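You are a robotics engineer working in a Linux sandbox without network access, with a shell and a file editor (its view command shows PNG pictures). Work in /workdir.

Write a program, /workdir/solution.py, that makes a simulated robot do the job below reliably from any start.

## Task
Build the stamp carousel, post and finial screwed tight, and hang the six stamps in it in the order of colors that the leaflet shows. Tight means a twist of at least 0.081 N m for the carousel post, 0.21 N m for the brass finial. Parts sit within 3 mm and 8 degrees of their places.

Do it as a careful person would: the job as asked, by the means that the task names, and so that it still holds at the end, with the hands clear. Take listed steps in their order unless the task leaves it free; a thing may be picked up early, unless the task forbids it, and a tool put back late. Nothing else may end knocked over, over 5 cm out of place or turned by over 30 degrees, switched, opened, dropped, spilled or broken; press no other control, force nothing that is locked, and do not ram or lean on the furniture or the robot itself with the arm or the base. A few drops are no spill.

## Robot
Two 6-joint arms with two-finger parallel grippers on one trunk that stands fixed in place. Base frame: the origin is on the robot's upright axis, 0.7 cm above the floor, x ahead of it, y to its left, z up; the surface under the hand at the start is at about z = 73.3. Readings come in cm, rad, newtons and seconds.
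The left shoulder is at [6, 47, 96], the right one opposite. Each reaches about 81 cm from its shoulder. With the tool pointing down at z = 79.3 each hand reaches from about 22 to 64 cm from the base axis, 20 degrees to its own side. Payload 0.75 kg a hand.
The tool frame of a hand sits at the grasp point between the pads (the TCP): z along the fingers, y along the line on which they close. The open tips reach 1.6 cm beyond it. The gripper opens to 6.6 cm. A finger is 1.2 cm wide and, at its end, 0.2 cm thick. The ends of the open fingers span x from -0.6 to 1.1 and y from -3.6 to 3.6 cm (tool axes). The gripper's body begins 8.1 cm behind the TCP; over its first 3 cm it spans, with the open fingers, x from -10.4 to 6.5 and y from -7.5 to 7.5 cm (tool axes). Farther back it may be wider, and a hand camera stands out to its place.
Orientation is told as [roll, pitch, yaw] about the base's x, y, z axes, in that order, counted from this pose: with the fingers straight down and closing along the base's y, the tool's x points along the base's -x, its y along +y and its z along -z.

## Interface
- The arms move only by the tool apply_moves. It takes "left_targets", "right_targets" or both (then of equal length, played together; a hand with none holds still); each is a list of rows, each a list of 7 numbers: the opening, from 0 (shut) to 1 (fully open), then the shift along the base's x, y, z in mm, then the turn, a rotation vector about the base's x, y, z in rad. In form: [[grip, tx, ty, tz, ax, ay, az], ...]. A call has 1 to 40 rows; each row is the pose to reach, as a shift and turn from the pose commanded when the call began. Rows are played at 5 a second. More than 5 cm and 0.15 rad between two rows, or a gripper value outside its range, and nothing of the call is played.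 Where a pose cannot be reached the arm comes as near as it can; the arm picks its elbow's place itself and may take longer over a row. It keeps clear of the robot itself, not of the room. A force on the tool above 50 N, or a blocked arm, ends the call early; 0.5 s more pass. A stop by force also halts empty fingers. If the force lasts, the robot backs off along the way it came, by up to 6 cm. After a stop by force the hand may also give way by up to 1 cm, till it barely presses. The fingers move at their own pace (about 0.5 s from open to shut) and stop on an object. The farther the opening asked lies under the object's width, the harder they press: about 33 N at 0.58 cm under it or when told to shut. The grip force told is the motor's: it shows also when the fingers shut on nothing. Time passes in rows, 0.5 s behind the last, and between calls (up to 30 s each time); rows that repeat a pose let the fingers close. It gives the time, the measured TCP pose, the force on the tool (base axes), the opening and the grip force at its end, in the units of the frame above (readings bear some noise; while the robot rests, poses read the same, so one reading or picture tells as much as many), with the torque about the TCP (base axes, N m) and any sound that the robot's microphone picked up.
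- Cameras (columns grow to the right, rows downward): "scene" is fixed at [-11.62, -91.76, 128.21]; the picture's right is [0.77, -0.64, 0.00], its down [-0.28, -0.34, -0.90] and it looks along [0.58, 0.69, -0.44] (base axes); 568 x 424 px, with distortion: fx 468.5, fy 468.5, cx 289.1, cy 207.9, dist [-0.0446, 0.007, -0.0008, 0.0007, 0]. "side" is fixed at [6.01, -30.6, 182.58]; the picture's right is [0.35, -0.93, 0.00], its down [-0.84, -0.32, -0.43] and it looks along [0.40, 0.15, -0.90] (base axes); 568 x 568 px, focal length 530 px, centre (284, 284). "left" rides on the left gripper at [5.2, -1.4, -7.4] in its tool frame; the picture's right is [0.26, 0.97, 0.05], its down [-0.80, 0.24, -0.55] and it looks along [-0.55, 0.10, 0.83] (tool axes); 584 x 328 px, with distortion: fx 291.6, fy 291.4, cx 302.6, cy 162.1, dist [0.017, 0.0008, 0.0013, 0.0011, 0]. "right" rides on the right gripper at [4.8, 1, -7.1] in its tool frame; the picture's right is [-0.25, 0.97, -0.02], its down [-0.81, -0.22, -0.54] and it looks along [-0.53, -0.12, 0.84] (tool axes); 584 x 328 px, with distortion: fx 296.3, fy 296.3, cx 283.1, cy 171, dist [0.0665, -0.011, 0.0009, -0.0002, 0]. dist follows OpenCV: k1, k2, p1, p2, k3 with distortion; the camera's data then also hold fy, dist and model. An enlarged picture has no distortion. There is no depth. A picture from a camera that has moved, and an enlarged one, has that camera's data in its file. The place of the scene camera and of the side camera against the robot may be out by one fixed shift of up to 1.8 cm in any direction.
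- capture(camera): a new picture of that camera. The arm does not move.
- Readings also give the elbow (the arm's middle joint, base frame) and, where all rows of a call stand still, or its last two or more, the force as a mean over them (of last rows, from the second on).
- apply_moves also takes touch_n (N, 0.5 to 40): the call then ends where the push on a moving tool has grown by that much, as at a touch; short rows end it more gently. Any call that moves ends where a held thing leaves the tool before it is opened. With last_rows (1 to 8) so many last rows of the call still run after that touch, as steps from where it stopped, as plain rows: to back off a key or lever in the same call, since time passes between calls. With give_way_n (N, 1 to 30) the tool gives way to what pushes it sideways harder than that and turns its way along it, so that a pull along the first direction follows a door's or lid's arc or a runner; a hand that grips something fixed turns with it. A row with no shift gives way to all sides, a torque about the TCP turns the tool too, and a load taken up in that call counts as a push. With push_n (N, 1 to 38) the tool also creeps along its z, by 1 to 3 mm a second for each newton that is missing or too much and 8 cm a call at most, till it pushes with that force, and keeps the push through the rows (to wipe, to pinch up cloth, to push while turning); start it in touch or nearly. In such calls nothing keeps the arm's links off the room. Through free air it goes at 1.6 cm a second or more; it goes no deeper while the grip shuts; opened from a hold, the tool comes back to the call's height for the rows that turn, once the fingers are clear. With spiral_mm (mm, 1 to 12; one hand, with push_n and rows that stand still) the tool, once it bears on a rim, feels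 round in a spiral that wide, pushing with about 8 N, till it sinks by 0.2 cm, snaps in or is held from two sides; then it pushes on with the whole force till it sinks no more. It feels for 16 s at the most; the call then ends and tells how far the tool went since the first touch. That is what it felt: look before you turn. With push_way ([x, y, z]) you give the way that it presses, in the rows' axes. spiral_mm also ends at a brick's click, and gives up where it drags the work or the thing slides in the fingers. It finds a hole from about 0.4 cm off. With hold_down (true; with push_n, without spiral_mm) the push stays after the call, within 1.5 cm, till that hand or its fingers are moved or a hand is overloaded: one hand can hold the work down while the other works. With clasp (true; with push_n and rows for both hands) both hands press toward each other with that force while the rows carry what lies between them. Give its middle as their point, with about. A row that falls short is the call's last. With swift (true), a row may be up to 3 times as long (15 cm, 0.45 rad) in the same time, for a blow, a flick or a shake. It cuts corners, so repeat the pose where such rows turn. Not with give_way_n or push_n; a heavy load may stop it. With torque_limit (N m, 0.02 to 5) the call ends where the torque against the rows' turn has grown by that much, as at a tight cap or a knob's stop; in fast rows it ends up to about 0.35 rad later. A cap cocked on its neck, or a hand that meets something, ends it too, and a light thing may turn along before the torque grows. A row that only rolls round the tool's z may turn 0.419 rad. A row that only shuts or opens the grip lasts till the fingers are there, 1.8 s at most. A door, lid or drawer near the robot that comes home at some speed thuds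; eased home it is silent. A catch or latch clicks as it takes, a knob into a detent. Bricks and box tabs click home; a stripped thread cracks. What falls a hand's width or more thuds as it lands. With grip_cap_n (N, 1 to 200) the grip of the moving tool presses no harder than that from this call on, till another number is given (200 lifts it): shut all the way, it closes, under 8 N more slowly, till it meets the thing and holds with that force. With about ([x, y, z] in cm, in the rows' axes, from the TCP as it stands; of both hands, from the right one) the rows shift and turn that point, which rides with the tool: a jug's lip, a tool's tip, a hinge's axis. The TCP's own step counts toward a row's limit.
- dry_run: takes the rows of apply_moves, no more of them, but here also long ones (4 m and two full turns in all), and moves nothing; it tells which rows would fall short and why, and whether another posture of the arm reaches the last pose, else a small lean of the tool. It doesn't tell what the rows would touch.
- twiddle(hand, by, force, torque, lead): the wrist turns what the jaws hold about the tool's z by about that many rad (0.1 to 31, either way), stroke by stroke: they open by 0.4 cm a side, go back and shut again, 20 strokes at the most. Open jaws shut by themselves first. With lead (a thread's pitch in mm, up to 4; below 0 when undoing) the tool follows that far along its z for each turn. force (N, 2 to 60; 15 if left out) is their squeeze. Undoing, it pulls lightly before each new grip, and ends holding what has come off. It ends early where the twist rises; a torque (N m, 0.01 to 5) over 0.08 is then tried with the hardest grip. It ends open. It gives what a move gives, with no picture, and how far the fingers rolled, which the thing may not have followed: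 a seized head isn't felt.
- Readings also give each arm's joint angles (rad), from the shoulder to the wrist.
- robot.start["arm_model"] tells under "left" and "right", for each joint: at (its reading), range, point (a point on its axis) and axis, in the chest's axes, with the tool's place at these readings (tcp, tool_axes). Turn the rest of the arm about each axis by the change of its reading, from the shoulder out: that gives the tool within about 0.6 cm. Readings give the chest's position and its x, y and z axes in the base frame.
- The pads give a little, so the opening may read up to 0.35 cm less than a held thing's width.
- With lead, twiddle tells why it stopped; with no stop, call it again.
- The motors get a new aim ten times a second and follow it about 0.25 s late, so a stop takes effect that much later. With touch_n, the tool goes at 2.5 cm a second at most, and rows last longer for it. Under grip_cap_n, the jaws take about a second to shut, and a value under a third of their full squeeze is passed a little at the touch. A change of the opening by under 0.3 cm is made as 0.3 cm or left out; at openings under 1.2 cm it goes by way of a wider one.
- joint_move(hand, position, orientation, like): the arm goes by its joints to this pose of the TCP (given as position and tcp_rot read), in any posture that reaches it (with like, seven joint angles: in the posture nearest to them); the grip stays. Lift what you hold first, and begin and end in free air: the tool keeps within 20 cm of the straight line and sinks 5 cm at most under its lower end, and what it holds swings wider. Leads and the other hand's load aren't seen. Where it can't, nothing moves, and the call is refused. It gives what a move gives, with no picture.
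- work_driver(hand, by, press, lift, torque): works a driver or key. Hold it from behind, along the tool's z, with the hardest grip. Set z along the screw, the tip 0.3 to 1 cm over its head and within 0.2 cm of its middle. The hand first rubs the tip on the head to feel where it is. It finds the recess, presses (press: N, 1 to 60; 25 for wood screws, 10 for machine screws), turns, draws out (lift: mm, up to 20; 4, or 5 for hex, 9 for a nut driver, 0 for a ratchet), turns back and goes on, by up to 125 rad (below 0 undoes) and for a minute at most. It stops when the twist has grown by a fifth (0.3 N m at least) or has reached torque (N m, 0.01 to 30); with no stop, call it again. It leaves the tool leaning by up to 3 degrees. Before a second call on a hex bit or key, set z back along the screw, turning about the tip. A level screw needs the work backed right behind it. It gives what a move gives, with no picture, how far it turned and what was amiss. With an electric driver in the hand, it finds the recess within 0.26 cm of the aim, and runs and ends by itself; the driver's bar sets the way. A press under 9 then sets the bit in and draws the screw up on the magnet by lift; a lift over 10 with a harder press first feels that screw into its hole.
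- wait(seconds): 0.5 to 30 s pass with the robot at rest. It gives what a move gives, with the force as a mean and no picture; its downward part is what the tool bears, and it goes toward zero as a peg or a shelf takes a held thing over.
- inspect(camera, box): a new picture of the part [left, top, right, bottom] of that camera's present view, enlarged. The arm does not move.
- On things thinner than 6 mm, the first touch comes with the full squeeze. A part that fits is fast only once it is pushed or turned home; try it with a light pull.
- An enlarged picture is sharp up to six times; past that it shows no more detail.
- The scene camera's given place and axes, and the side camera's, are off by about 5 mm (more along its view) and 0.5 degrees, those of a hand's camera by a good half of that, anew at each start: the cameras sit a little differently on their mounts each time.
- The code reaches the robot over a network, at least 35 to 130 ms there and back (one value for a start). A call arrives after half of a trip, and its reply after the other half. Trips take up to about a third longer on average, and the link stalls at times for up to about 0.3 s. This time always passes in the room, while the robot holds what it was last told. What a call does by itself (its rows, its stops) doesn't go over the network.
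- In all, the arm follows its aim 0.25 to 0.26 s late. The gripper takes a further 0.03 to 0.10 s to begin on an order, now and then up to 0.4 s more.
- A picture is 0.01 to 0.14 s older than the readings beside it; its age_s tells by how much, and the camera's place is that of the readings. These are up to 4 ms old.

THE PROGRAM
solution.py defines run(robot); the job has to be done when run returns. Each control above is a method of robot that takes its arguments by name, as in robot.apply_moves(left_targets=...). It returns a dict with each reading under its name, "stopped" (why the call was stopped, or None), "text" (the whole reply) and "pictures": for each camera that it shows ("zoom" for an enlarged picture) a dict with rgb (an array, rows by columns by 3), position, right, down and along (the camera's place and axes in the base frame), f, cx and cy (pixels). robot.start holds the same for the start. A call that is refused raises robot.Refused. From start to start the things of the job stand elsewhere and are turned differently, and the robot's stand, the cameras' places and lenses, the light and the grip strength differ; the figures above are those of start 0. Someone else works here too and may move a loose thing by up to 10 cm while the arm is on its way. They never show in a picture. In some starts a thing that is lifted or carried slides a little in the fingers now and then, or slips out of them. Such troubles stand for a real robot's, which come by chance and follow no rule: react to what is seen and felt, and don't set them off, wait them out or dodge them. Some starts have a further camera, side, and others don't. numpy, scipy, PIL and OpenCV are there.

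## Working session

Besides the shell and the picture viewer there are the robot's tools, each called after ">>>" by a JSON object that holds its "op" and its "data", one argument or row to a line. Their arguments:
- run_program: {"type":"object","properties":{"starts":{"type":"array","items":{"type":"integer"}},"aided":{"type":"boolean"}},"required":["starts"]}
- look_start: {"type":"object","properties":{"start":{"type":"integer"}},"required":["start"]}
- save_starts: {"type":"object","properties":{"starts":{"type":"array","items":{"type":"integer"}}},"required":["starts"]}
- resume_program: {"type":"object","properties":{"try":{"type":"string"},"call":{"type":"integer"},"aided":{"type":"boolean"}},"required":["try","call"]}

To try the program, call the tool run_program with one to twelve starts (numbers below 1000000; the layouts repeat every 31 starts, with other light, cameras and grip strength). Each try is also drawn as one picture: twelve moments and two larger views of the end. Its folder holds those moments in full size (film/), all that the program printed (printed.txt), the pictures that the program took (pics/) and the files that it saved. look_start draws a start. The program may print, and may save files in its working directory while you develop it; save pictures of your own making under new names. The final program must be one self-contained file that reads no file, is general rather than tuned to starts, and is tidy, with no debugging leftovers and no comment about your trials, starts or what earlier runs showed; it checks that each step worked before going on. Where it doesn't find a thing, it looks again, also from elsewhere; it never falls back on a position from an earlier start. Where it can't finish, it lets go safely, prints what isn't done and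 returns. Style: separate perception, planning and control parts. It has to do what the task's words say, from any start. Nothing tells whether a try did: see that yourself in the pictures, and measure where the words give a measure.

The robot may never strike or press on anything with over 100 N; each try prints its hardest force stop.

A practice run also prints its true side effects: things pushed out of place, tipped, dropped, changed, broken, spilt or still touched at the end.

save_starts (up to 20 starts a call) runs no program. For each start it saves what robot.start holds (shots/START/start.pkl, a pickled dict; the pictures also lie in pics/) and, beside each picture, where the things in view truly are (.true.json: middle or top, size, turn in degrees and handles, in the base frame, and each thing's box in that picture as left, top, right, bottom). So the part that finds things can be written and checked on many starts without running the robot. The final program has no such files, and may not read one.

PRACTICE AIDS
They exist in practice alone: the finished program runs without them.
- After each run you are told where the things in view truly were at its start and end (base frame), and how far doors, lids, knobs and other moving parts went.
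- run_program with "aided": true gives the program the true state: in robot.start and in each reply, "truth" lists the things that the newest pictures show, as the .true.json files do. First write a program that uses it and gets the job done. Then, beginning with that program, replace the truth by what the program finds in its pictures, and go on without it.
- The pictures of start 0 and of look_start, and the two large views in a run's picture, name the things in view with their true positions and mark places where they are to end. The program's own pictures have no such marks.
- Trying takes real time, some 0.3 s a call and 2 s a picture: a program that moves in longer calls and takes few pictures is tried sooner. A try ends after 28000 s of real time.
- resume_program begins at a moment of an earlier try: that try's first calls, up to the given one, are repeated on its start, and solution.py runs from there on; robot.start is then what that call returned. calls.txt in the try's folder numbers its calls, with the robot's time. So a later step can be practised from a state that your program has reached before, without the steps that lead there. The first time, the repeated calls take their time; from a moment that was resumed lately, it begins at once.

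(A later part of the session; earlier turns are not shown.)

View /workdir/view/order.png

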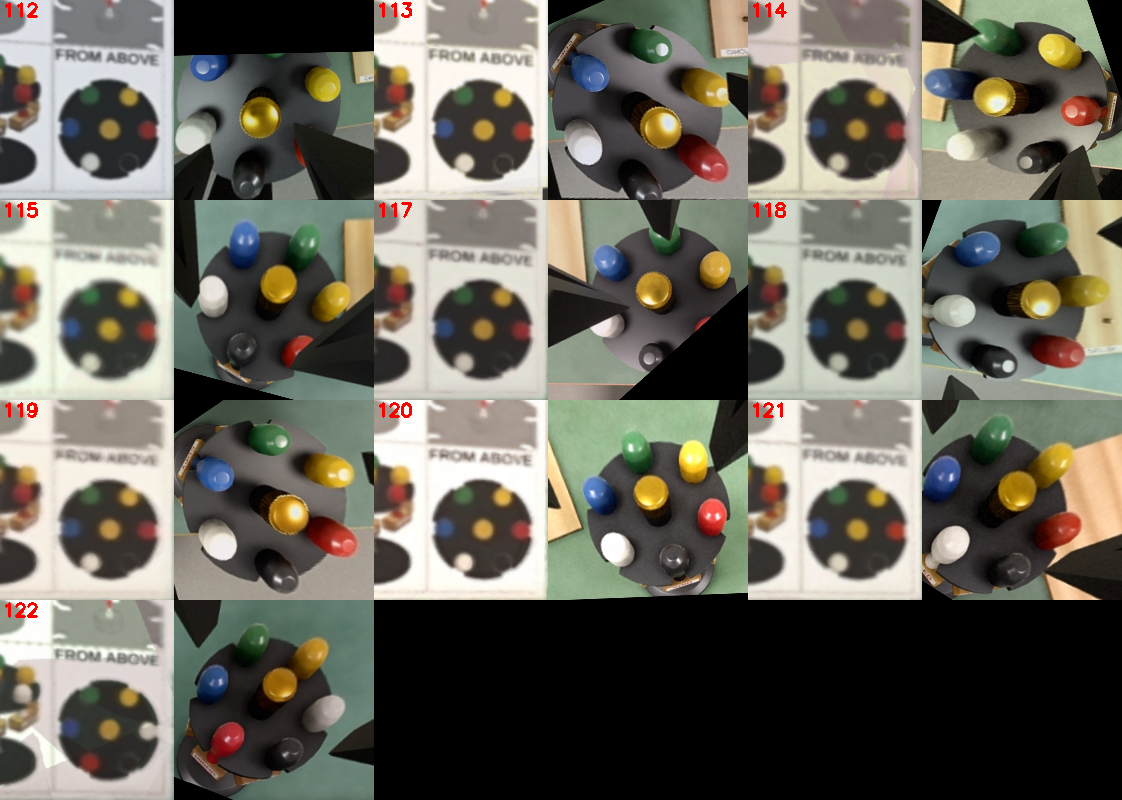

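View /workdir/view/s118.png

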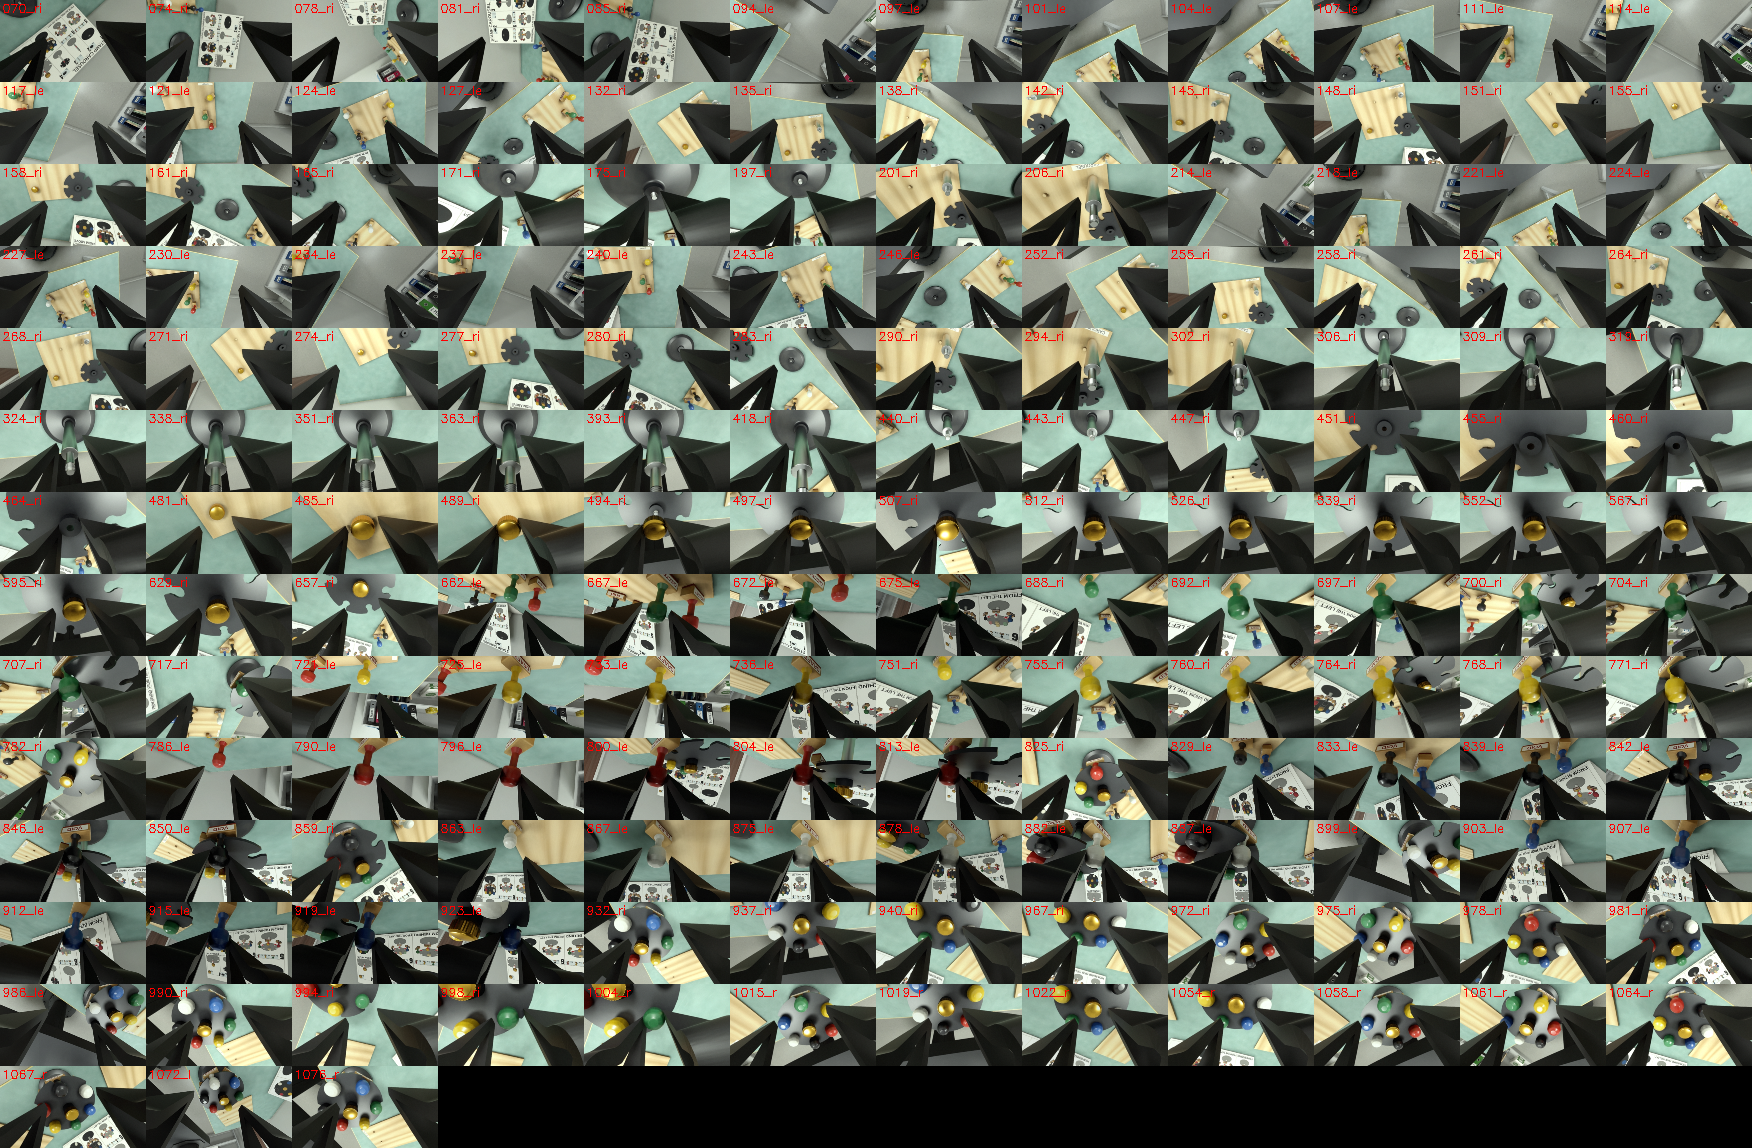

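View /workdir/view/s122.png

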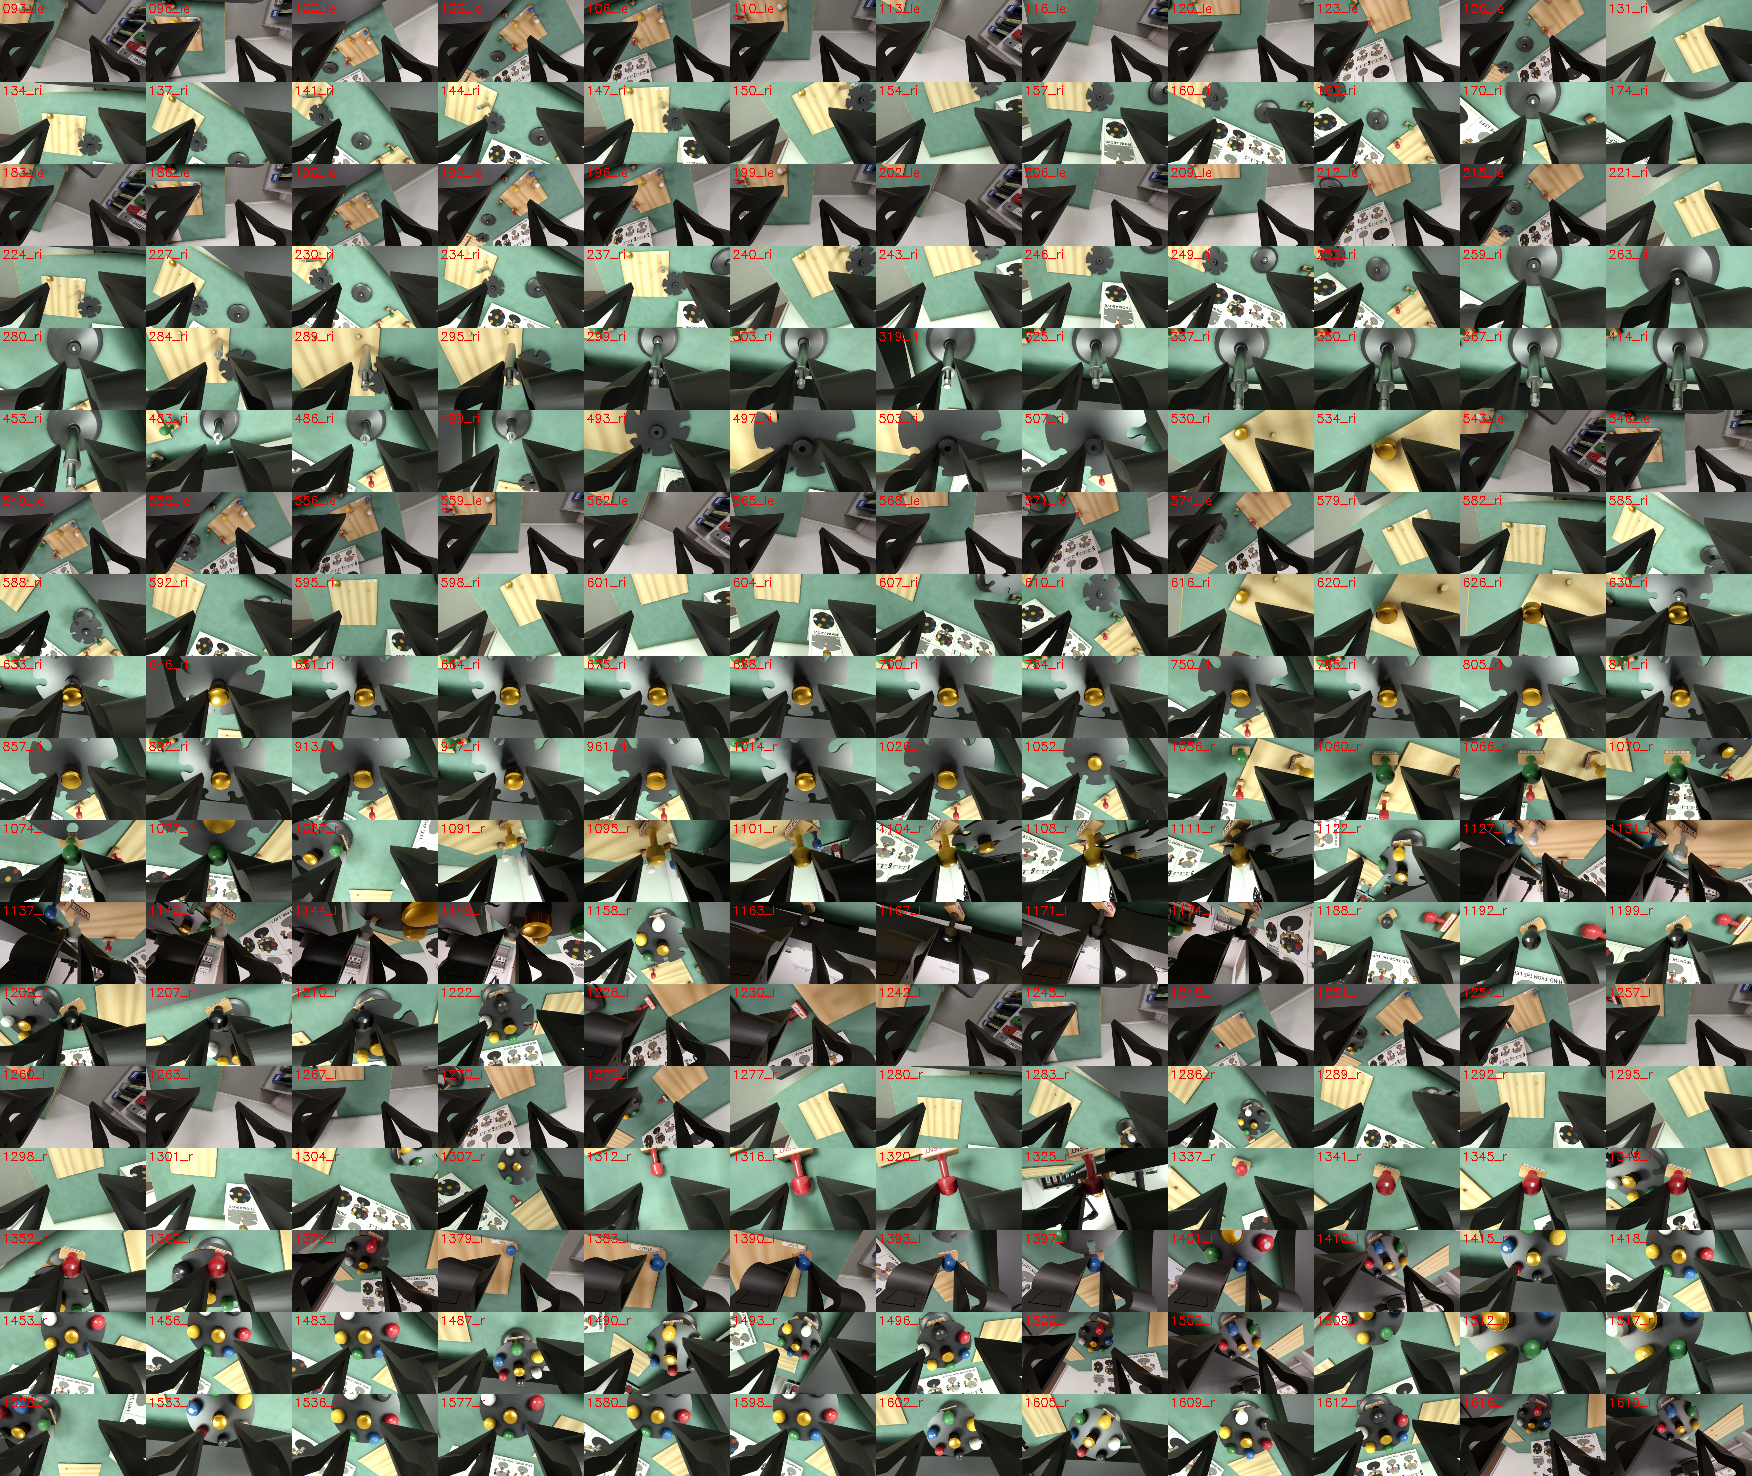

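```bash
cd /workdir; python3 - <<'E'
import cv2,numpy as np
im=cv2.imread('view/s122.png')
def t(r,c): return cv2.resize(im[r*82:(r+1)*82,c*146:(c+1)*146],None,fx=3,fy=3,interpolation=cv2.INTER_CUBIC)
L=[t(9,7),t(9,8),t(9,9),t(9,10),t(11,2),t(11,3),t(11,7),t(11,8),t(11,9),t(11,10),t(12,4),t(12,5)]
cv2.imwrite('view/s122_red.png',np.vstack([np.hstack(L[i:i+3]) for i in range(0,12,3)]))
E
sed -n 1085,1135p runs/057_start122/calls.txt | tr '\n' ';'; echo; grep -n -E "^class |^def |    def " solution.py | sed -n '95,260p'; cat dev/build.sh; cat dev/h_log.py
```

```text
1085 1465.0 s capture;1086 1466.5 s apply_moves;1087 1467.7 s apply_moves;1088 1470.3 s apply_moves;1089 1471.4 s wait;1090 1471.5 s capture;1091 1472.8 s apply_moves;1092 1474.2 s apply_moves;1093 1475.7 s apply_moves;1094 1477.5 s apply_moves;1095 1478.9 s apply_moves;1096 1484.5 s apply_moves;1097 1488.8 s apply_moves;1098 1489.9 s wait;1099 1490.0 s capture;1100 1494.7 s apply_moves;1101 1501.9 s apply_moves;1102 1503.0 s wait;1103 1503.1 s capture;1104 1504.6 s apply_moves;1105 1506.4 s apply_moves;1106 1507.5 s wait;1107 1507.6 s capture;1108 1509.1 s apply_moves;1109 1511.3 s apply_moves;1110 1512.4 s wait;1111 1512.5 s capture;1112 1520.6 s apply_moves;1113 1521.7 s wait;1114 1521.9 s capture;1115 1523.9 s apply_moves;1116 1525.3 s apply_moves;1117 1526.8 s apply_moves;1118 1528.2 s apply_moves;1119 1529.6 s apply_moves;1120 1531.0 s apply_moves;1121 1532.4 s apply_moves;1122 1534.3 s apply_moves;1123 1535.7 s apply_moves;1124 1537.3 s apply_moves;1125 1542.6 s apply_moves;1126 1547.4 s apply_moves;1127 1548.5 s wait;1128 1548.6 s capture;1129 1550.3 s apply_moves;1130 1552.1 s apply_moves;1131 1553.2 s wait;1132 1553.3 s capture;1133 1554.5 s apply_moves;1134 1555.8 s apply_moves;1135 1557.0 s apply_moves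;
687:    def convincing(self):
690:    def solve(self, shares=SHARES):
702:    def _improve(self, probes, share, dice):
734:    def _search(self, jacobian, strength, share, dice):
747:def freedom(level=0.0, height=0.0, tilt=0.0, yaw=0.0, size=0.0):
752:def straightened(thing):
756:def look_alikes(thing):
766:def refit(guess, views, spread, others, axes=np.eye(3), mishaps=()):
768:    def fit_from(pose, spread, shares=Fit.SHARES):
771:    def winner(rivals, margin):
793:def laid_flat(view, grid, others=()):
801:def masked_median(images, masks):
808:def peaks(scores, spacing, count):
814:def dark_rounds(image, inner, outer):
818:    def ring(radius):
825:def name_colours(colours):
831:def read_leaflet(calibration):
854:class Search:
859:    def __init__(self, views, table, known):
866:    def _edge_field(view):
874:    def _open_fields(self):
884:    def spots_like(self, template, count):
901:    def flats(self, height):
905:    def dark_spots(self, height, count):
911:    def flat_ground(self, foot):
934:    def best_fit(self, thing, spot, poses, spread):
941:    def fit_near(self, thing):
944:    def fits_for(self, thing, poses, spread, count):
948:    def accept(self, fits, least):
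958:def yawed(pose, count, period=2 * np.pi):
965:def resting(thing, tilt, roll=0.0):
972:def lying(thing):
976:def colour_at(points, views, others):
981:def knob_colour(stamp, views, others):
988:def block_turn(view, stamp, others):
997:class Scene:
1000:    def __init__(self, leaflet):
1007:    def next_part(self):
1010:    def others(self, *names):
1013:    def obstacles(self, *without):
1016:    def peril(self, points):
1021:    def put(self, thing):
1031:    def take(self, name):
1036:    def mount(self, name):
1045:    def measure(self, name, views, spread):
1052:    def measure_carousel(self, views, level):
1057:    def turn_disc(self, angle):
1060:    def match_stamps(self, views, angles):
1065:        def evidence(angle):
1072:    def follow_turn(self, view, angle):
1079:    def stud_top(self, name):
1085:    def seat(self, number):
1092:    def seat_for(self, stamp, number):
1097:    def slot_of(self, thing):
1102:    def sits_well(self, name, number):
1111:    def review(self, name, number, view):
1124:class Survey:
1131:    def __init__(self, scene, views):
1135:    def run(self, thorough):
1156:    def _candidates(self, wanted, thorough):
1170:    def _is_new(self, fit):
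1175:    def _true_end_up(self, finial):
1183:    def _note(self, thing):
1192:    def _find_carousel(self):
1214:    def _discs(self, disc):
1218:    def _odd_discs(self, disc):
1222:    def _by_knobs(self, stamps, height, poses, spread):
1230:    def _stamps(self, *stamps):
1234:    def _odd_stamps(self, *stamps):
1245:    def _on_its_stud(self, part):
1250:    def _posts(self, post):
1253:    def _odd_posts(self, post):
1259:    def _finials(self, finial):
1262:    def _tumbled_finials(self, finial, height):
1269:    def _odd_finials(self, finial):
1282:def hand_points(kinematics, posture, opening=FULL_OPENING):
1290:class Planner:
1296:    def __init__(self, kinematics, obstacles, floor, opening=FULL_OPENING, load=None):
1301:    def clearance(self, posture):
1318:    def allows(self, posture, margin):
1321:    def route(self, start, goal):
1336:    def _exits(self, posture, roundabout):
1350:    def _chain(self, postures):
1361:def polar_posture(arm, inward, radius, tilt):
1368:def rest_posture(arm):
1372:def survey_postures(arm, attempt):
1380:def leaflet_postures(arm, attempt, count=10):
1419:def opening_for(thing, tight=False):
1423:def slipped(thing, tool):
1431:def stud_grasps(foot, way):
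1441:def grasps_of(thing, shallow=False):
1454:def backed(pose, distance):
1459:def pointing_down(kinematics, point, roll):
1465:def effort(kinematics, postures):
1472:def poor_view(arm, grasps):
1477:def bad_record(arm, tools):
1483:class Berth:
1489:    def __init__(self, transfer, pose, shifts, fee=0.0):
1503:    def check(self, choice):
1524:class Transfer:
1533:    def __init__(self, scene, arms, thing, grasps=None, ignored=(), tight=False):
1541:    def first_hop(self, poses, shifts):
1563:    def best_grasp(self, shifts):
1570:    def parking_pose(self):
1580:    def _rest(self):
1583:    def _cheapest(self, poses, shifts):
1596:    def _parks(self, rest, shunned=np.zeros((0, 3))):
1612:    def _hop(self, cost, choice, berth):
1616:    def _direct(self, starts, goals):
1626:    def _by_way_of(self, start, parks, goals):
1641:def building_site(scene, arms):
1649:    def nearest(point):
1671:def all_round(point):
1680:class Link:
1683:    def __init__(self, robot):
1687:    def call(self, name, **arguments):
1697:class Arm:
1709:    def __init__(self, link, side):
1722:    def read(self, name):
1726:    def motors(self):
1730:    def opening(self):
1734:    def pose_as_read(self):
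1739:    def pose(self):
1744:    def posture(self):
1748:    def target(self):
1753:    def _give(self, posture):
1761:    def _strain(self):
1767:    def pause(self):
1770:    def look(self):
1775:    def _view(self, picture):
1778:    def _send(self, aims, **options):
1797:    def play(self, postures, **options):
1809:    def sweep(self, postures, pace=1.0, touching=False, **options):
1826:    def glide(self, goal, pace=0.5, **options):
1831:    def settle(self, goal, point=np.zeros(3), level=0.11, height=0.25, angle=0.017):
1850:    def roll(self, angle, step=0.4, **options):
1855:    def bear(self, force):
1863:    def twist(self, count=1):
1871:    def set_grip(self, opening, **options):
1881:class Hand:
1884:    def __init__(self, arm):
1889:    def held(self):
1893:    def empty(self):
1896:    def require(self, reason):
1901:    def planner(self):
1906:    def go(self, posture):
1913:    def travel(self, tool):
1918:    def rest(self):
1922:    def move(self, tool, pace=0.5, touching=False, lag=1.2):
1927:    def open(self, width):
1931:    def tool_for(self, pose):
1935:    def carry(self, pose, pace=0.3, touching=False):
1938:    def align(self, pose, height=0.0, level=0.06):
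1942:    def grips(self, thing):
1945:    def look(self, slip=0.15):
1959:    def look_from(self, tools, worth):
1970:    def look_at(self, name, tool):
1974:        def worth(view):
1981:    def shut_on(self, thing, force=200):
1986:    def seize(self, name):
1993:    def approach(self, hop):
1997:        def tool_as_seen(level, height):
2013:    def pick(self, hop):
2027:    def _trim_camera(self):
2033:    def let_go(self):
2038:    def back_off(self):
#!/bin/bash
# usage: build.sh [extra files appended]
cd /workdir/dev; cat src/*.py "$@" > /workdir/solution.py; python3 -m py_compile /workdir/solution.py && wc -l /workdir/solution.py

# ---- development harness
import pickle,time,sys,os,traceback
cv2.setNumThreads(1)
np.set_printoptions(precision=2,suppress=True,linewidth=200)
def wrap(angle, period=2*np.pi): return (angle+period/2)%period-period/2
_LOG=None;TRUTH={};VIEWS=[];CALLS=[];NCALL=[0]
def log(*a):
    global _LOG
    if _LOG is None: _LOG=open('log.txt','w')
    print('[%d]'%NCALL[0],*a,file=_LOG,flush=True)
_call=Link.call
_std=('_position','_tcp_rot','_ft_force','_mean force','_moment','_gripper_width','_finger_force','_joint angles','_elbow')
def _logged(self,name,**k):
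    NCALL[0]+=1
    r=_call(self,name,**k)
    CALLS.append((NCALL[0],name,k,{a:b for a,b in r.items() if a not in('pictures','text')}))
    TRUTH.update({t['name']:t for t in r.get('truth',[])})
    x={a:b for a,b in r.items() if b is not None and not a.endswith(_std) and a not in('text','clock','truth','pictures','taken','chest position','chest axes','stops so far') and 'allow a turn' not in a and 'stopped in' not in a and name!='inspect'}
    if x: log('   reply',name,{a:b for a,b in k.items() if 'targets' not in a},x)
    return r
Link.call=_logged
_view0=Arm._view
def _v(self,p):
    v=_view0(self,p);v.number=NCALL[0];v.side=self.side;VIEWS.append(v);return v
Arm._view=_v
def state(a): return '%s p%s lean%s F%s M%s w%.2f g%.0f'%(a.side,a.pose[:3,3],np.degrees(a.pose[:2,2]),a.read('ft_force'),a.read('moment'),a.opening,a.read('finger_force'))
NAMES={'carousel foot':'foot','carousel post':'post','stamp holder disc':'disc','brass finial':'finial',**{c+' office stamp':c for c in COLOURS}}
LONG={v:k for k,v in NAMES.items()}
def tr(n): t=TRUTH.get(LONG[n]);return t and 'TRUE %s %s yaw %s tilt %s z %s'%(n,t['centre'],t['yaw'],t['tilt'],t['foot_top_z'])
def show(t): return '%s p%s lean%s yaw%.0f s%.3f'%(t.name,t.pose[:3,3],np.degrees(t.pose[:2,2]),np.degrees(azimuth(t.pose[:3,0])),t.scale)
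def _mod(): sys.modules.setdefault(__name__,type(sys)(__name__)).__dict__.update(globals())
def dump(o,f): _mod();pickle.dump(o,open(f,'wb'))
def undump(f): _mod();return pickle.load(open(f,'rb'))
Link.__getstate__=lambda s:{'robot':None}
Thing.__getstate__=lambda s:(s.name,s.scale,s.pose)
Thing.__setstate__=lambda s,x:s.__init__(*x)
```

View /workdir/view/s122_red.png

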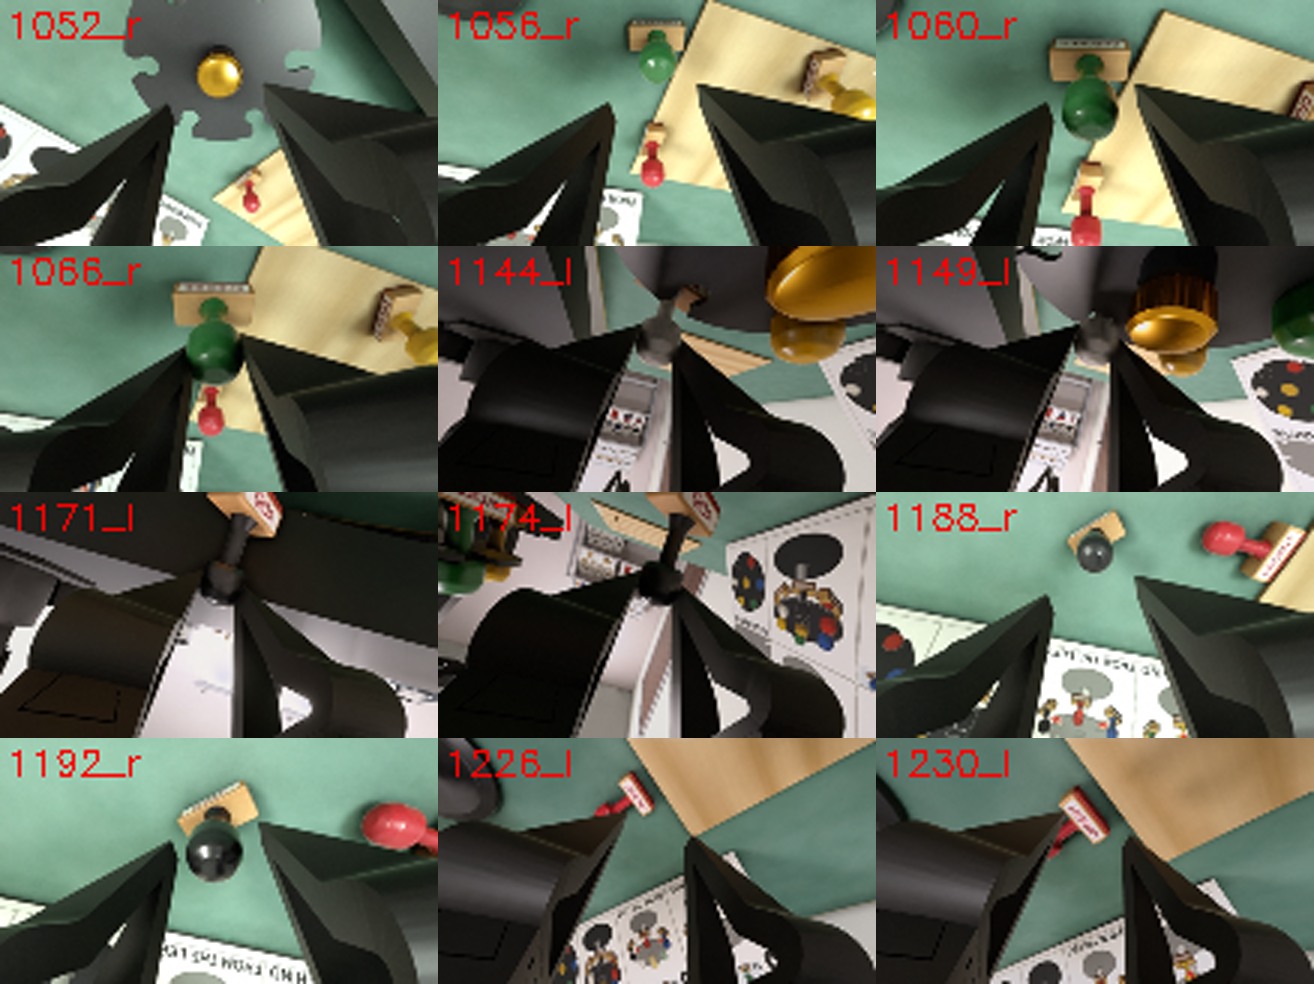

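```bash
cd /workdir; sed -n 1276,1378p solution.py; sed -n 1415,1676p solution.py
```

```text
# ======================================================================================
# Planning: free ways for an arm
# ======================================================================================

def hand_points(kinematics, posture, opening=FULL_OPENING):
    """Points all over a hand and its forearm, for the other arm to keep away from."""
    corners = np.vstack([hand_solid(opening).corners, HAND_CAMERA.corners]).reshape(-1, 4, 3)
    pairs = (corners[:, None] + corners[:, :, None]).reshape(-1, 3) / 2
    forearm = np.linspace(*kinematics.elbow_and_wrist(posture), 10)[:, None] + box(*[(-2, 2)] * 3)
    return np.vstack([place(kinematics.forward(posture), np.unique(pairs, axis=0)), forearm.reshape(-1, 3)])


class Planner:
    """Clearances and routes for one arm with its fingers at one opening; `load` is posed in the tool frame."""

    MARGIN, LEAST_MARGIN = 2.5, 0.8
    STAND_FRONT, STAND_TOP = 16.0, 94.0

    def __init__(self, kinematics, obstacles, floor, opening=FULL_OPENING, load=None):
        self.kinematics, self.obstacles, self.floor, self.load = kinematics, obstacles, floor, load
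        self.solids = (hand_solid(round(opening, 1)), HAND_CAMERA)
        self.corners = np.vstack([solid.corners for solid in self.solids] + ([load.skin] if load else []))

    def clearance(self, posture):
        pose = self.kinematics.forward(posture)
        corners = place(pose, self.corners)
        gaps = [6.0, (corners[:, 2] + (self.corners[:, 2] > 0)).min() - self.floor,
                np.maximum(corners[:, 0] - self.STAND_FRONT, corners[:, 2] - self.STAND_TOP).min()]
        if len(self.obstacles):
            elbow, wrist = self.kinematics.elbow_and_wrist(posture)
            shares = np.clip((self.obstacles - elbow) @ (wrist - elbow) / self.kinematics.forearm ** 2, 0, 1)
            gaps.append(norm(self.obstacles - elbow - shares[:, None] * (wrist - elbow)).min() - 4.0)
            near = place(inverse(pose), self.obstacles)
            near = near[((near > self.corners.min(axis=0) - 4) & (near < self.corners.max(axis=0) + 4)).all(axis=1)]
            if len(near):
                gaps += [solid.distance(near).min() for solid in self.solids]
                if self.load:
                    gaps.append(self.load.shape.solid.distance(self.load.own(near)).min())
        return min(gaps)

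    def allows(self, posture, margin):
        return self.kinematics.slack(posture) > 0 and self.clearance(posture) > margin

    def route(self, start, goal):
        """The shortest of some arched ways between two postures that is free; None if none is."""
        first, last = (self.clearance(posture) - 0.2 for posture in (start, goal))
        for margin, roundabout in ((self.MARGIN, False), (self.LEAST_MARGIN, False), (self.LEAST_MARGIN, True)):
            ways = [self._chain([start, *rise, *fall[::-1], goal]) for rise, fall
                    in itertools.product(self._exits(start, roundabout), self._exits(goal, roundabout))]
            for way in sorted(ways, key=len):
                tools = self.kinematics.forward(way)[:, :3, 3]
                needed = np.minimum(first + 0.25 * np.maximum(0, norm(tools - tools[0]) - 3),
                                    last + 0.25 * np.maximum(0, norm(tools - tools[-1]) - 3))
                order = np.argsort(np.arange(len(way)) % 7, kind="stable")
                if all(self.clearance(way[k]) >= min(needed[k], margin) for k in order):
                    return way[1:]
        return None

    def _exits(self, posture, roundabout):
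        """Ways to leave a posture: directly, upward, backward, drawn in toward the shoulder; else also sideways."""
        pose = self.kinematics.forward(posture)
        back, inward = -pose[:3, 2], unit((self.kinematics.shoulder - pose[:3, 3]) * [1, 1, 0])
        ways = [[4 * UP], [9 * UP], [15 * UP], [22 * UP], [8 * UP + 8 * inward], [7 * back, 7 * back + 12 * UP],
                [6 * UP, 8 * UP + 16 * inward], [12 * UP, 18 * UP + 14 * inward]]
        exits = [[]]
        if roundabout:
            asides = [2 * UP + size * np.cross(UP, inward) for size in (-16, -8, 8, 16)]
            ways += [[aside + 3 * inward, aside + 4 * UP + 18 * inward] for aside in asides]
            exits += [[posture - angle * np.eye(6)[1]] for angle in (0.15, 0.3)]
        exits += [list(self.kinematics.solve(np.array([shifted(pose, shift) for shift in way]))) for way in ways]
        return [way for way in exits if all(self.kinematics.slack(own) > -0.05 for own in way)]

    def _chain(self, postures):
        chain = [postures[0]]
        for a, b in zip(postures, postures[1:]):
            chain += list(np.linspace(a, b, 2 + int(norm((b - a) * [50, 50, 35, 20, 20, 10]) / 1.5))[1:])
        return np.array(chain)


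# ======================================================================================
# Planning: where to look from
# ======================================================================================

def polar_posture(arm, inward, radius, tilt):
    """A posture high over the table, swung `inward` degrees toward the other arm."""
    yaw = -OUTWARD[arm.side] * np.radians(inward)
    return arm.kinematics.solve(make_pose(arm.kinematics.shoulder + radius * heading(yaw) + 8 * UP,
                                          tool_axes(yaw, tilt)))


def rest_posture(arm):
    return polar_posture(arm, -5, 26, 0.1)


def survey_postures(arm, attempt):
    """Postures from which the camera sees the arm's side of the table; other ones for each attempt."""
    swing, pull = ((0, 0), (10, 2), (-10, -2))[attempt % 3]
    return ([polar_posture(arm, inward + swing, 21.5 + pull, -0.3) for inward in (-12, 18, 48)]
            + [polar_posture(arm, inward + swing, 31 + pull, -0.2) for inward in (60, 40, 14, -12)]
            + [polar_posture(arm, inward + swing, 46 - 2 * abs(pull), -0.25) for inward in (0, 20, 40, 60)])

Screw = collections.namedtuple("Screw", "first_tips tips off_axis turns grip_force tight")
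SCREWS = {"post": Screw(8.5, 6.5, 0.0, 4.25, 22, 0.081), "finial": Screw(0.3, 0.3, 0.12, 5.4, 15, 0.21)}


def opening_for(thing, tight=False):
    return GRIPS[thing.kind].width * thing.scale + FINGER_ROOM * (0.65 if tight else 1)


def slipped(thing, tool):
    """Poses into which a thing may have slid or swung between the fingers."""
    swing = tool[:3, 1] * (tool[:3, 1] @ turn_onto(thing.pose[:3, 2], UP))
    shares = np.linspace(0, 1, 1 + int(norm(swing) / 0.2))[1:]
    return ([shifted(thing.pose, -down * UP) for down in (0.35, 0.7)]
            + [turned(thing.pose, share * swing, thing.level(GRIPS[thing.kind].height)) for share in shares])


def stud_grasps(foot, way):
    """Tool poses in the foot's frame, just over the boss, with one finger behind the stud and one ahead on a way."""
    depth, across, poses = GRIPS["foot"].depth, azimuth(way @ foot.pose[:3, :3]) + np.pi / 2, []
    for tilt, skew in itertools.product(np.radians(np.arange(-56, 57, 8)), (0.0, -0.35, 0.35)):
        height = BOSS_TOP * foot.scale + 0.2 + depth * (np.cos(tilt) + abs(np.sin(tilt)))
        poses += yawed(make_pose(height * UP, tool_axes(across + skew, tilt))
                       @ inverse(make_pose([PAD_MIDDLE, 0, TIPS - depth])), 2)
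    return np.array(poses)


def grasps_of(thing, shallow=False):
    """Tool poses in the thing's frame: the fingers close across its axis and are tilted against it by any angle."""
    grip, poses = GRIPS[thing.kind], []
    depth = 0.4 if shallow else grip.depth
    for tilt in np.radians(np.arange(-grip.most_tilt, grip.most_tilt + 1, 11.25)):
        height = grip.height * thing.scale + max(0, depth * np.cos(tilt) + 0.45 * abs(np.sin(tilt)) - grip.depth)
        pad = [PAD_MIDDLE, 0, TIPS - depth]
        if tilt == 0 and thing.kind in SCREWS:
            height, pad = SCREWS[thing.kind].first_tips * thing.scale, [SCREWS[thing.kind].off_axis, 0, TIPS]
        poses += yawed(make_pose(height * UP, tool_axes(0, tilt)) @ inverse(make_pose(pad)), 48 if shallow else 24)
    return np.array(poses)


def backed(pose, distance):
    """A tool pose drawn back along the fingers."""
    return pose @ make_pose(-distance * UP)


def pointing_down(kinematics, point, roll):
    """The pose of the tool that points straight down at a point with the wrist rolled by this much."""
    posture = kinematics.solve(make_pose(point, tool_axes(0)))
    return kinematics.forward(np.r_[posture[:5], roll * kinematics.mirror])


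def effort(kinematics, postures):
    """How awkward postures are; infinite where they are no good."""
    slack = kinematics.slack(postures)
    return np.where(slack > 0, 0.15 / (abs(slack) + 0.08) + 0.3 * postures[..., 3] ** 2 + 0.04 * postures[..., 5] ** 2,
                    np.inf)


def poor_view(arm, grasps):
    """The cost of grasps in which the camera sees a thing end on, so that its top hides the rest."""
    return 4 * np.maximum(0, 0.4 - np.arccos(grasps[:, 2, :3] @ unit(arm.mount[:3, 3])))


def bad_record(arm, tools):
    """The cost of tool poses like those that the present step has tried before."""
    return sum(1.5 * (norm((tools - tried)[:, :3, 3]) < 3) * (norm(rotation_vector(inverse(tried) @ tools)) < 0.5)
               for tried in arm.tried)


class Berth:
    """A pose of a thing, and what it costs each arm to take it there or to bring it there with each grasp.

    The thing comes and goes by `shifts`. Costs are hopeful until they have been checked against the obstacles.
    """

    def __init__(self, transfer, pose, shifts, fee=0.0):
        self.transfer, self.pose = transfer, pose
        self.floor = min(transfer.thing.at(pose).skin[:, 2].min(), transfer.scene.table + 0.7)
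        tools = pose @ transfer.grasps
        ways = np.array([tools, backed(tools, HOVER / 2), backed(tools, HOVER)]
                        + [make_pose(shift) @ tools for shift in shifts])
        self.postures = np.array([arm.kinematics.solve(ways) for arm in transfer.arms])
        lowest = (tools[:, 2, :3] @ hand_solid(transfer.opening).corners.T).min(axis=1) + tools[:, 2, 3]
        self.costs = np.array([effort(arm.kinematics, own).max(axis=0) + poor_view(arm, transfer.grasps)
                               + bad_record(arm, tools) for arm, own in zip(transfer.arms, self.postures)])
        self.costs += np.where(lowest > self.floor + (-0.15 if transfer.tight else 0.1),
                               fee + 1.5 * (1 + tools[:, 2, 2]) + 3 * np.maximum(0, self.floor + 0.1 - lowest), np.inf)
        self.checked = np.zeros(self.costs.shape, bool)

    def check(self, choice):
        """Adds the cost of a tight squeeze for one arm and grasp. Returns whether that had been done before."""
        if self.checked[choice]:
            return True
        transfer, (arm, grasp) = self.transfer, choice
        kinematics, gaps = transfer.arms[arm].kinematics, []
        for posture in self.postures[arm, :, grasp]:
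            apart = norm(transfer.carousel - place(kinematics.forward(posture), TIPS * UP)) > 3.0
            obstacles = np.vstack([transfer.loose, transfer.carousel[apart]])
            gaps.append(Planner(kinematics, obstacles, self.floor, transfer.opening).clearance(posture))
            if gaps[-1] < 0.3:
                break
        self.costs[choice] += 2 * max(0, 1.4 - min(gaps)) ** 2 if min(gaps) >= 0.3 else np.inf
        self.checked[choice] = True
        return False


Hop = collections.namedtuple("Hop", "cost name side grasp opening goal final")
NO_HOP = Hop(np.inf, None, None, None, None, None, False)


class Transfer:
    """Plans how a thing gets to a goal: with which arm and grasp, and whether it is put down for a new grip.

    A `tight` transfer makes do with a narrow opening and the very tips of the fingers.
    """

    LIFT = [5 * UP]
    REGRASP_FEE = 2.0

    def __init__(self, scene, arms, thing, grasps=None, ignored=(), tight=False):
        self.scene, self.arms, self.thing, self.tight = scene, arms, thing, tight
        self.grasps = grasps_of(thing, tight) if grasps is None else grasps
        self.opening = round(opening_for(thing, tight), 1)
        self.loose = scene.obstacles(thing.name, *scene.mounted, *ignored)
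        self.carousel = np.vstack([np.zeros((0, 3))]
                                  + [scene.things[name].skin for name in scene.mounted if name != thing.name])

    def first_hop(self, poses, shifts):
        """The first hop of the cheapest way to one of these poses; it may be one that takes another thing aside."""
        hop = self._cheapest(poses, shifts)
        loose = self.scene.others(self.thing.name, "leaflet", *self.scene.mounted)
        neighbours = sorted((other for other in loose if self.scene.slot_of(other) is None),
                            key=lambda other: norm(other.middle - self.thing.middle))[:3]
        for blockers in [*itertools.combinations(neighbours, 1), *itertools.combinations(neighbours, 2)]:
            if hop.cost < np.inf:
                break
            freed = Transfer(self.scene, self.arms, self.thing, ignored=[other.name for other in blockers])
            wanted = freed._cheapest(poses, shifts)
            if wanted.cost < np.inf:
                aside = Transfer(self.scene, self.arms, blockers[0])
                taken = np.vstack([place(pose @ wanted.grasp, hand_solid(self.opening).corners)
                                   for pose in (self.thing.pose, wanted.goal)] + [blockers[0].skin])
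                hop = aside._direct([Berth(aside, blockers[0].pose, self.LIFT)], aside._parks(aside._rest(), taken))
        if hop.cost == np.inf:
            hop = Transfer(self.scene, self.arms, self.thing, tight=True)._cheapest(poses, shifts)
        if hop.cost == np.inf:
            raise OutOfReach(f"there is no way to take {self.thing} to its place")
        return hop

    def best_grasp(self, shifts):
        """The hop for taking hold of the thing where it is."""
        hop = self._direct([], [Berth(self, self.thing.pose, shifts)])
        if hop.cost == np.inf:
            raise OutOfReach(f"there is no way to take hold of {self.thing}")
        return hop

    def parking_pose(self):
        """Where to put down the thing that is in the hand, well away from the carousel."""
        shunned = self.scene.things["foot"].points(lathe((14, 0))[0])
        rests = [np.eye(4)] + ([lying(self.thing)] if self.thing.kind != "disc" else [])
        for finger_room, rest in itertools.product((0 * UP, 1.6 * UP), rests):
            hop = self._direct([], self._parks(shifted(rest, finger_room), shunned))
            if hop.cost < np.inf:
                return shifted(hop.goal, -finger_room)
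        raise Trouble(f"there is no place to put {self.thing} down")

    def _rest(self):
        return lying(self.thing) if lean(self.thing.pose) > 1 else np.eye(4)

    def _cheapest(self, poses, shifts):
        straight = (self.grasps[:, 2, 2] < -0.999) | (self.thing.kind not in SCREWS)
        goals = [Berth(self, pose, shifts, np.where(straight, 0, np.inf)) for pose in poses]
        start = Berth(self, self.thing.pose, self.LIFT)
        hop = self._direct([start], goals)
        if hop.cost > self.REGRASP_FEE + 2:
            standing = self._parks(np.eye(4))
            hop = min(hop, self._by_way_of(start, standing, goals), key=lambda own: own.cost)
            if hop.cost == np.inf and lean(self.thing.pose) > 1:
                hop = min(self._direct([start], standing), self._by_way_of(start, self._parks(self._rest()), standing),
                          key=lambda own: own.cost)
        return hop._replace(final=any(hop.goal is pose for pose in poses))

    def _parks(self, rest, shunned=np.zeros((0, 3))):
        """Berths on flat ground, well away from everything else."""
        scene, radius = self.scene, norm(self.thing.at(rest).skin[:, :2]).max()
        spots, rooms = scene.spots[scene.room > radius + 1.5], scene.room[scene.room > radius + 1.5]
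        gaps = cKDTree(np.vstack([self.loose, self.carousel, shunned])[:, :2]).query(spots[:, :2])[0] - radius
        reaches = np.min([norm((spots - arm.kinematics.shoulder)[:, :2]) for arm in self.arms], axis=0)
        fees = (0.005 * (norm(spots - self.thing.middle) + norm(spots - scene.things["foot"].middle))
                + 0.1 * np.maximum(0, 7 - gaps) + 0.1 * np.maximum(0, 6 - rooms) + 0.1 * scene.peril(spots)
                + 0.02 * np.maximum(0, abs(reaches - 42) - 8) + np.where(gaps < 2, np.inf, 0))
        parks = []
        while len(parks) < 100 and np.isfinite(fees).any():
            best = fees.argmin()
            parks += [Berth(self, shifted(pose, spots[best]), self.LIFT, fees[best]) for pose in yawed(rest, 8)]
            fees[norm(spots - spots[best]) < 7] = np.inf
        return parks

    def _hop(self, cost, choice, berth):
        arm, grasp = choice
        return Hop(cost, self.thing.name, self.arms[arm].side, self.grasps[grasp], self.opening, berth.pose, False)

    def _direct(self, starts, goals):
        while goals:
            costs = np.array([goal.costs for goal in goals]) + sum(start.costs for start in starts)
            number, *choice = np.unravel_index(costs.argmin(), costs.shape)
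            if costs.min() == np.inf:
                break
            if all(berth.check(tuple(choice)) for berth in [*starts, goals[number]]):
                return self._hop(costs.min(), choice, goals[number])
        return NO_HOP

    def _by_way_of(self, start, parks, goals):
        while parks:
            middle, ends = np.array([park.costs for park in parks]), np.array([goal.costs for goal in goals])
            there, onward = middle + start.costs, middle + ends.min(axis=0)
            costs = there.min(axis=(1, 2)) + onward.min(axis=(1, 2)) + self.REGRASP_FEE
            best = costs.argmin()
            if costs[best] == np.inf:
                break
            first, second = (np.unravel_index(own[best].argmin(), start.costs.shape) for own in (there, onward))
            goal = min(goals, key=lambda berth, choice=second: berth.costs[choice])
            if start.check(first) and goal.check(second) and parks[best].check(first) and parks[best].check(second):
                return self._hop(costs[best], first, parks[best])
        return NO_HOP


def building_site(scene, arms):
    """Where the foot is to stand: one arm must reach it from straight above, and the stamps must get to it.

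    The foot is slid there, so the way has to be over bare table.
    """
    foot, here = scene.things["foot"], scene.things["foot"].level(0)
    radius = foot.shape.radius * foot.scale

    def nearest(point):
        return min((arm.kinematics for arm in arms), key=lambda own: norm(own.shoulder - point))

    builder = nearest(scene.things["post"].middle)
    hanger = nearest(np.mean([scene.things[name].middle for name in COLOURS], axis=0))
    bare = scene.room * (scene.spots[:, 2] < scene.table + BOARD_THICKNESS / 2)
    things, spots = cKDTree(scene.obstacles("foot")[:, :2]), cKDTree(scene.spots[:, :2])
    sites = np.vstack([here, scene.spots[bare > radius + 1.0]])
    tools = np.array([pointing_down(builder, site + (16.5 * foot.scale + HOVER + 0.5) * UP, 0.0) for site in sites])
    costs = (effort(builder, builder.solve(tools)) + 0.01 * norm(sites - here) + 0.8 * (norm(sites - here) > 0)
             + 0.02 * np.maximum(0, norm((sites - builder.shoulder)[:, :2]) - 47) ** 2
             + 0.015 * np.maximum(0, norm((sites - hanger.shoulder)[:, :2]) - 56) ** 2
             + 0.04 * np.maximum(0, radius + 8 - things.query(sites[:, :2])[0]) ** 2
             + 0.1 * np.maximum(0, radius + 5 - bare[spots.query(sites[:, :2])[1]]) ** 2)
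    for site in sites[np.argsort(costs)[:np.isfinite(costs).sum()]]:
        way = np.linspace(here, site, 20)[:, :2]
        room = np.minimum(bare[spots.query(way)[1]] + 0.5, things.query(way)[0] - 0.5)
        if room.min() >= min(radius + 0.5, room[0] - 0.3):
            return site
    raise Trouble("there is no free place for the carousel within reach")


def all_round(point):
    """Upright poses at a point, for a thing whose turn about its axis is free."""
    return [shifted(pose, point) for pose in yawed(np.eye(4), 12)]


# ======================================================================================
```

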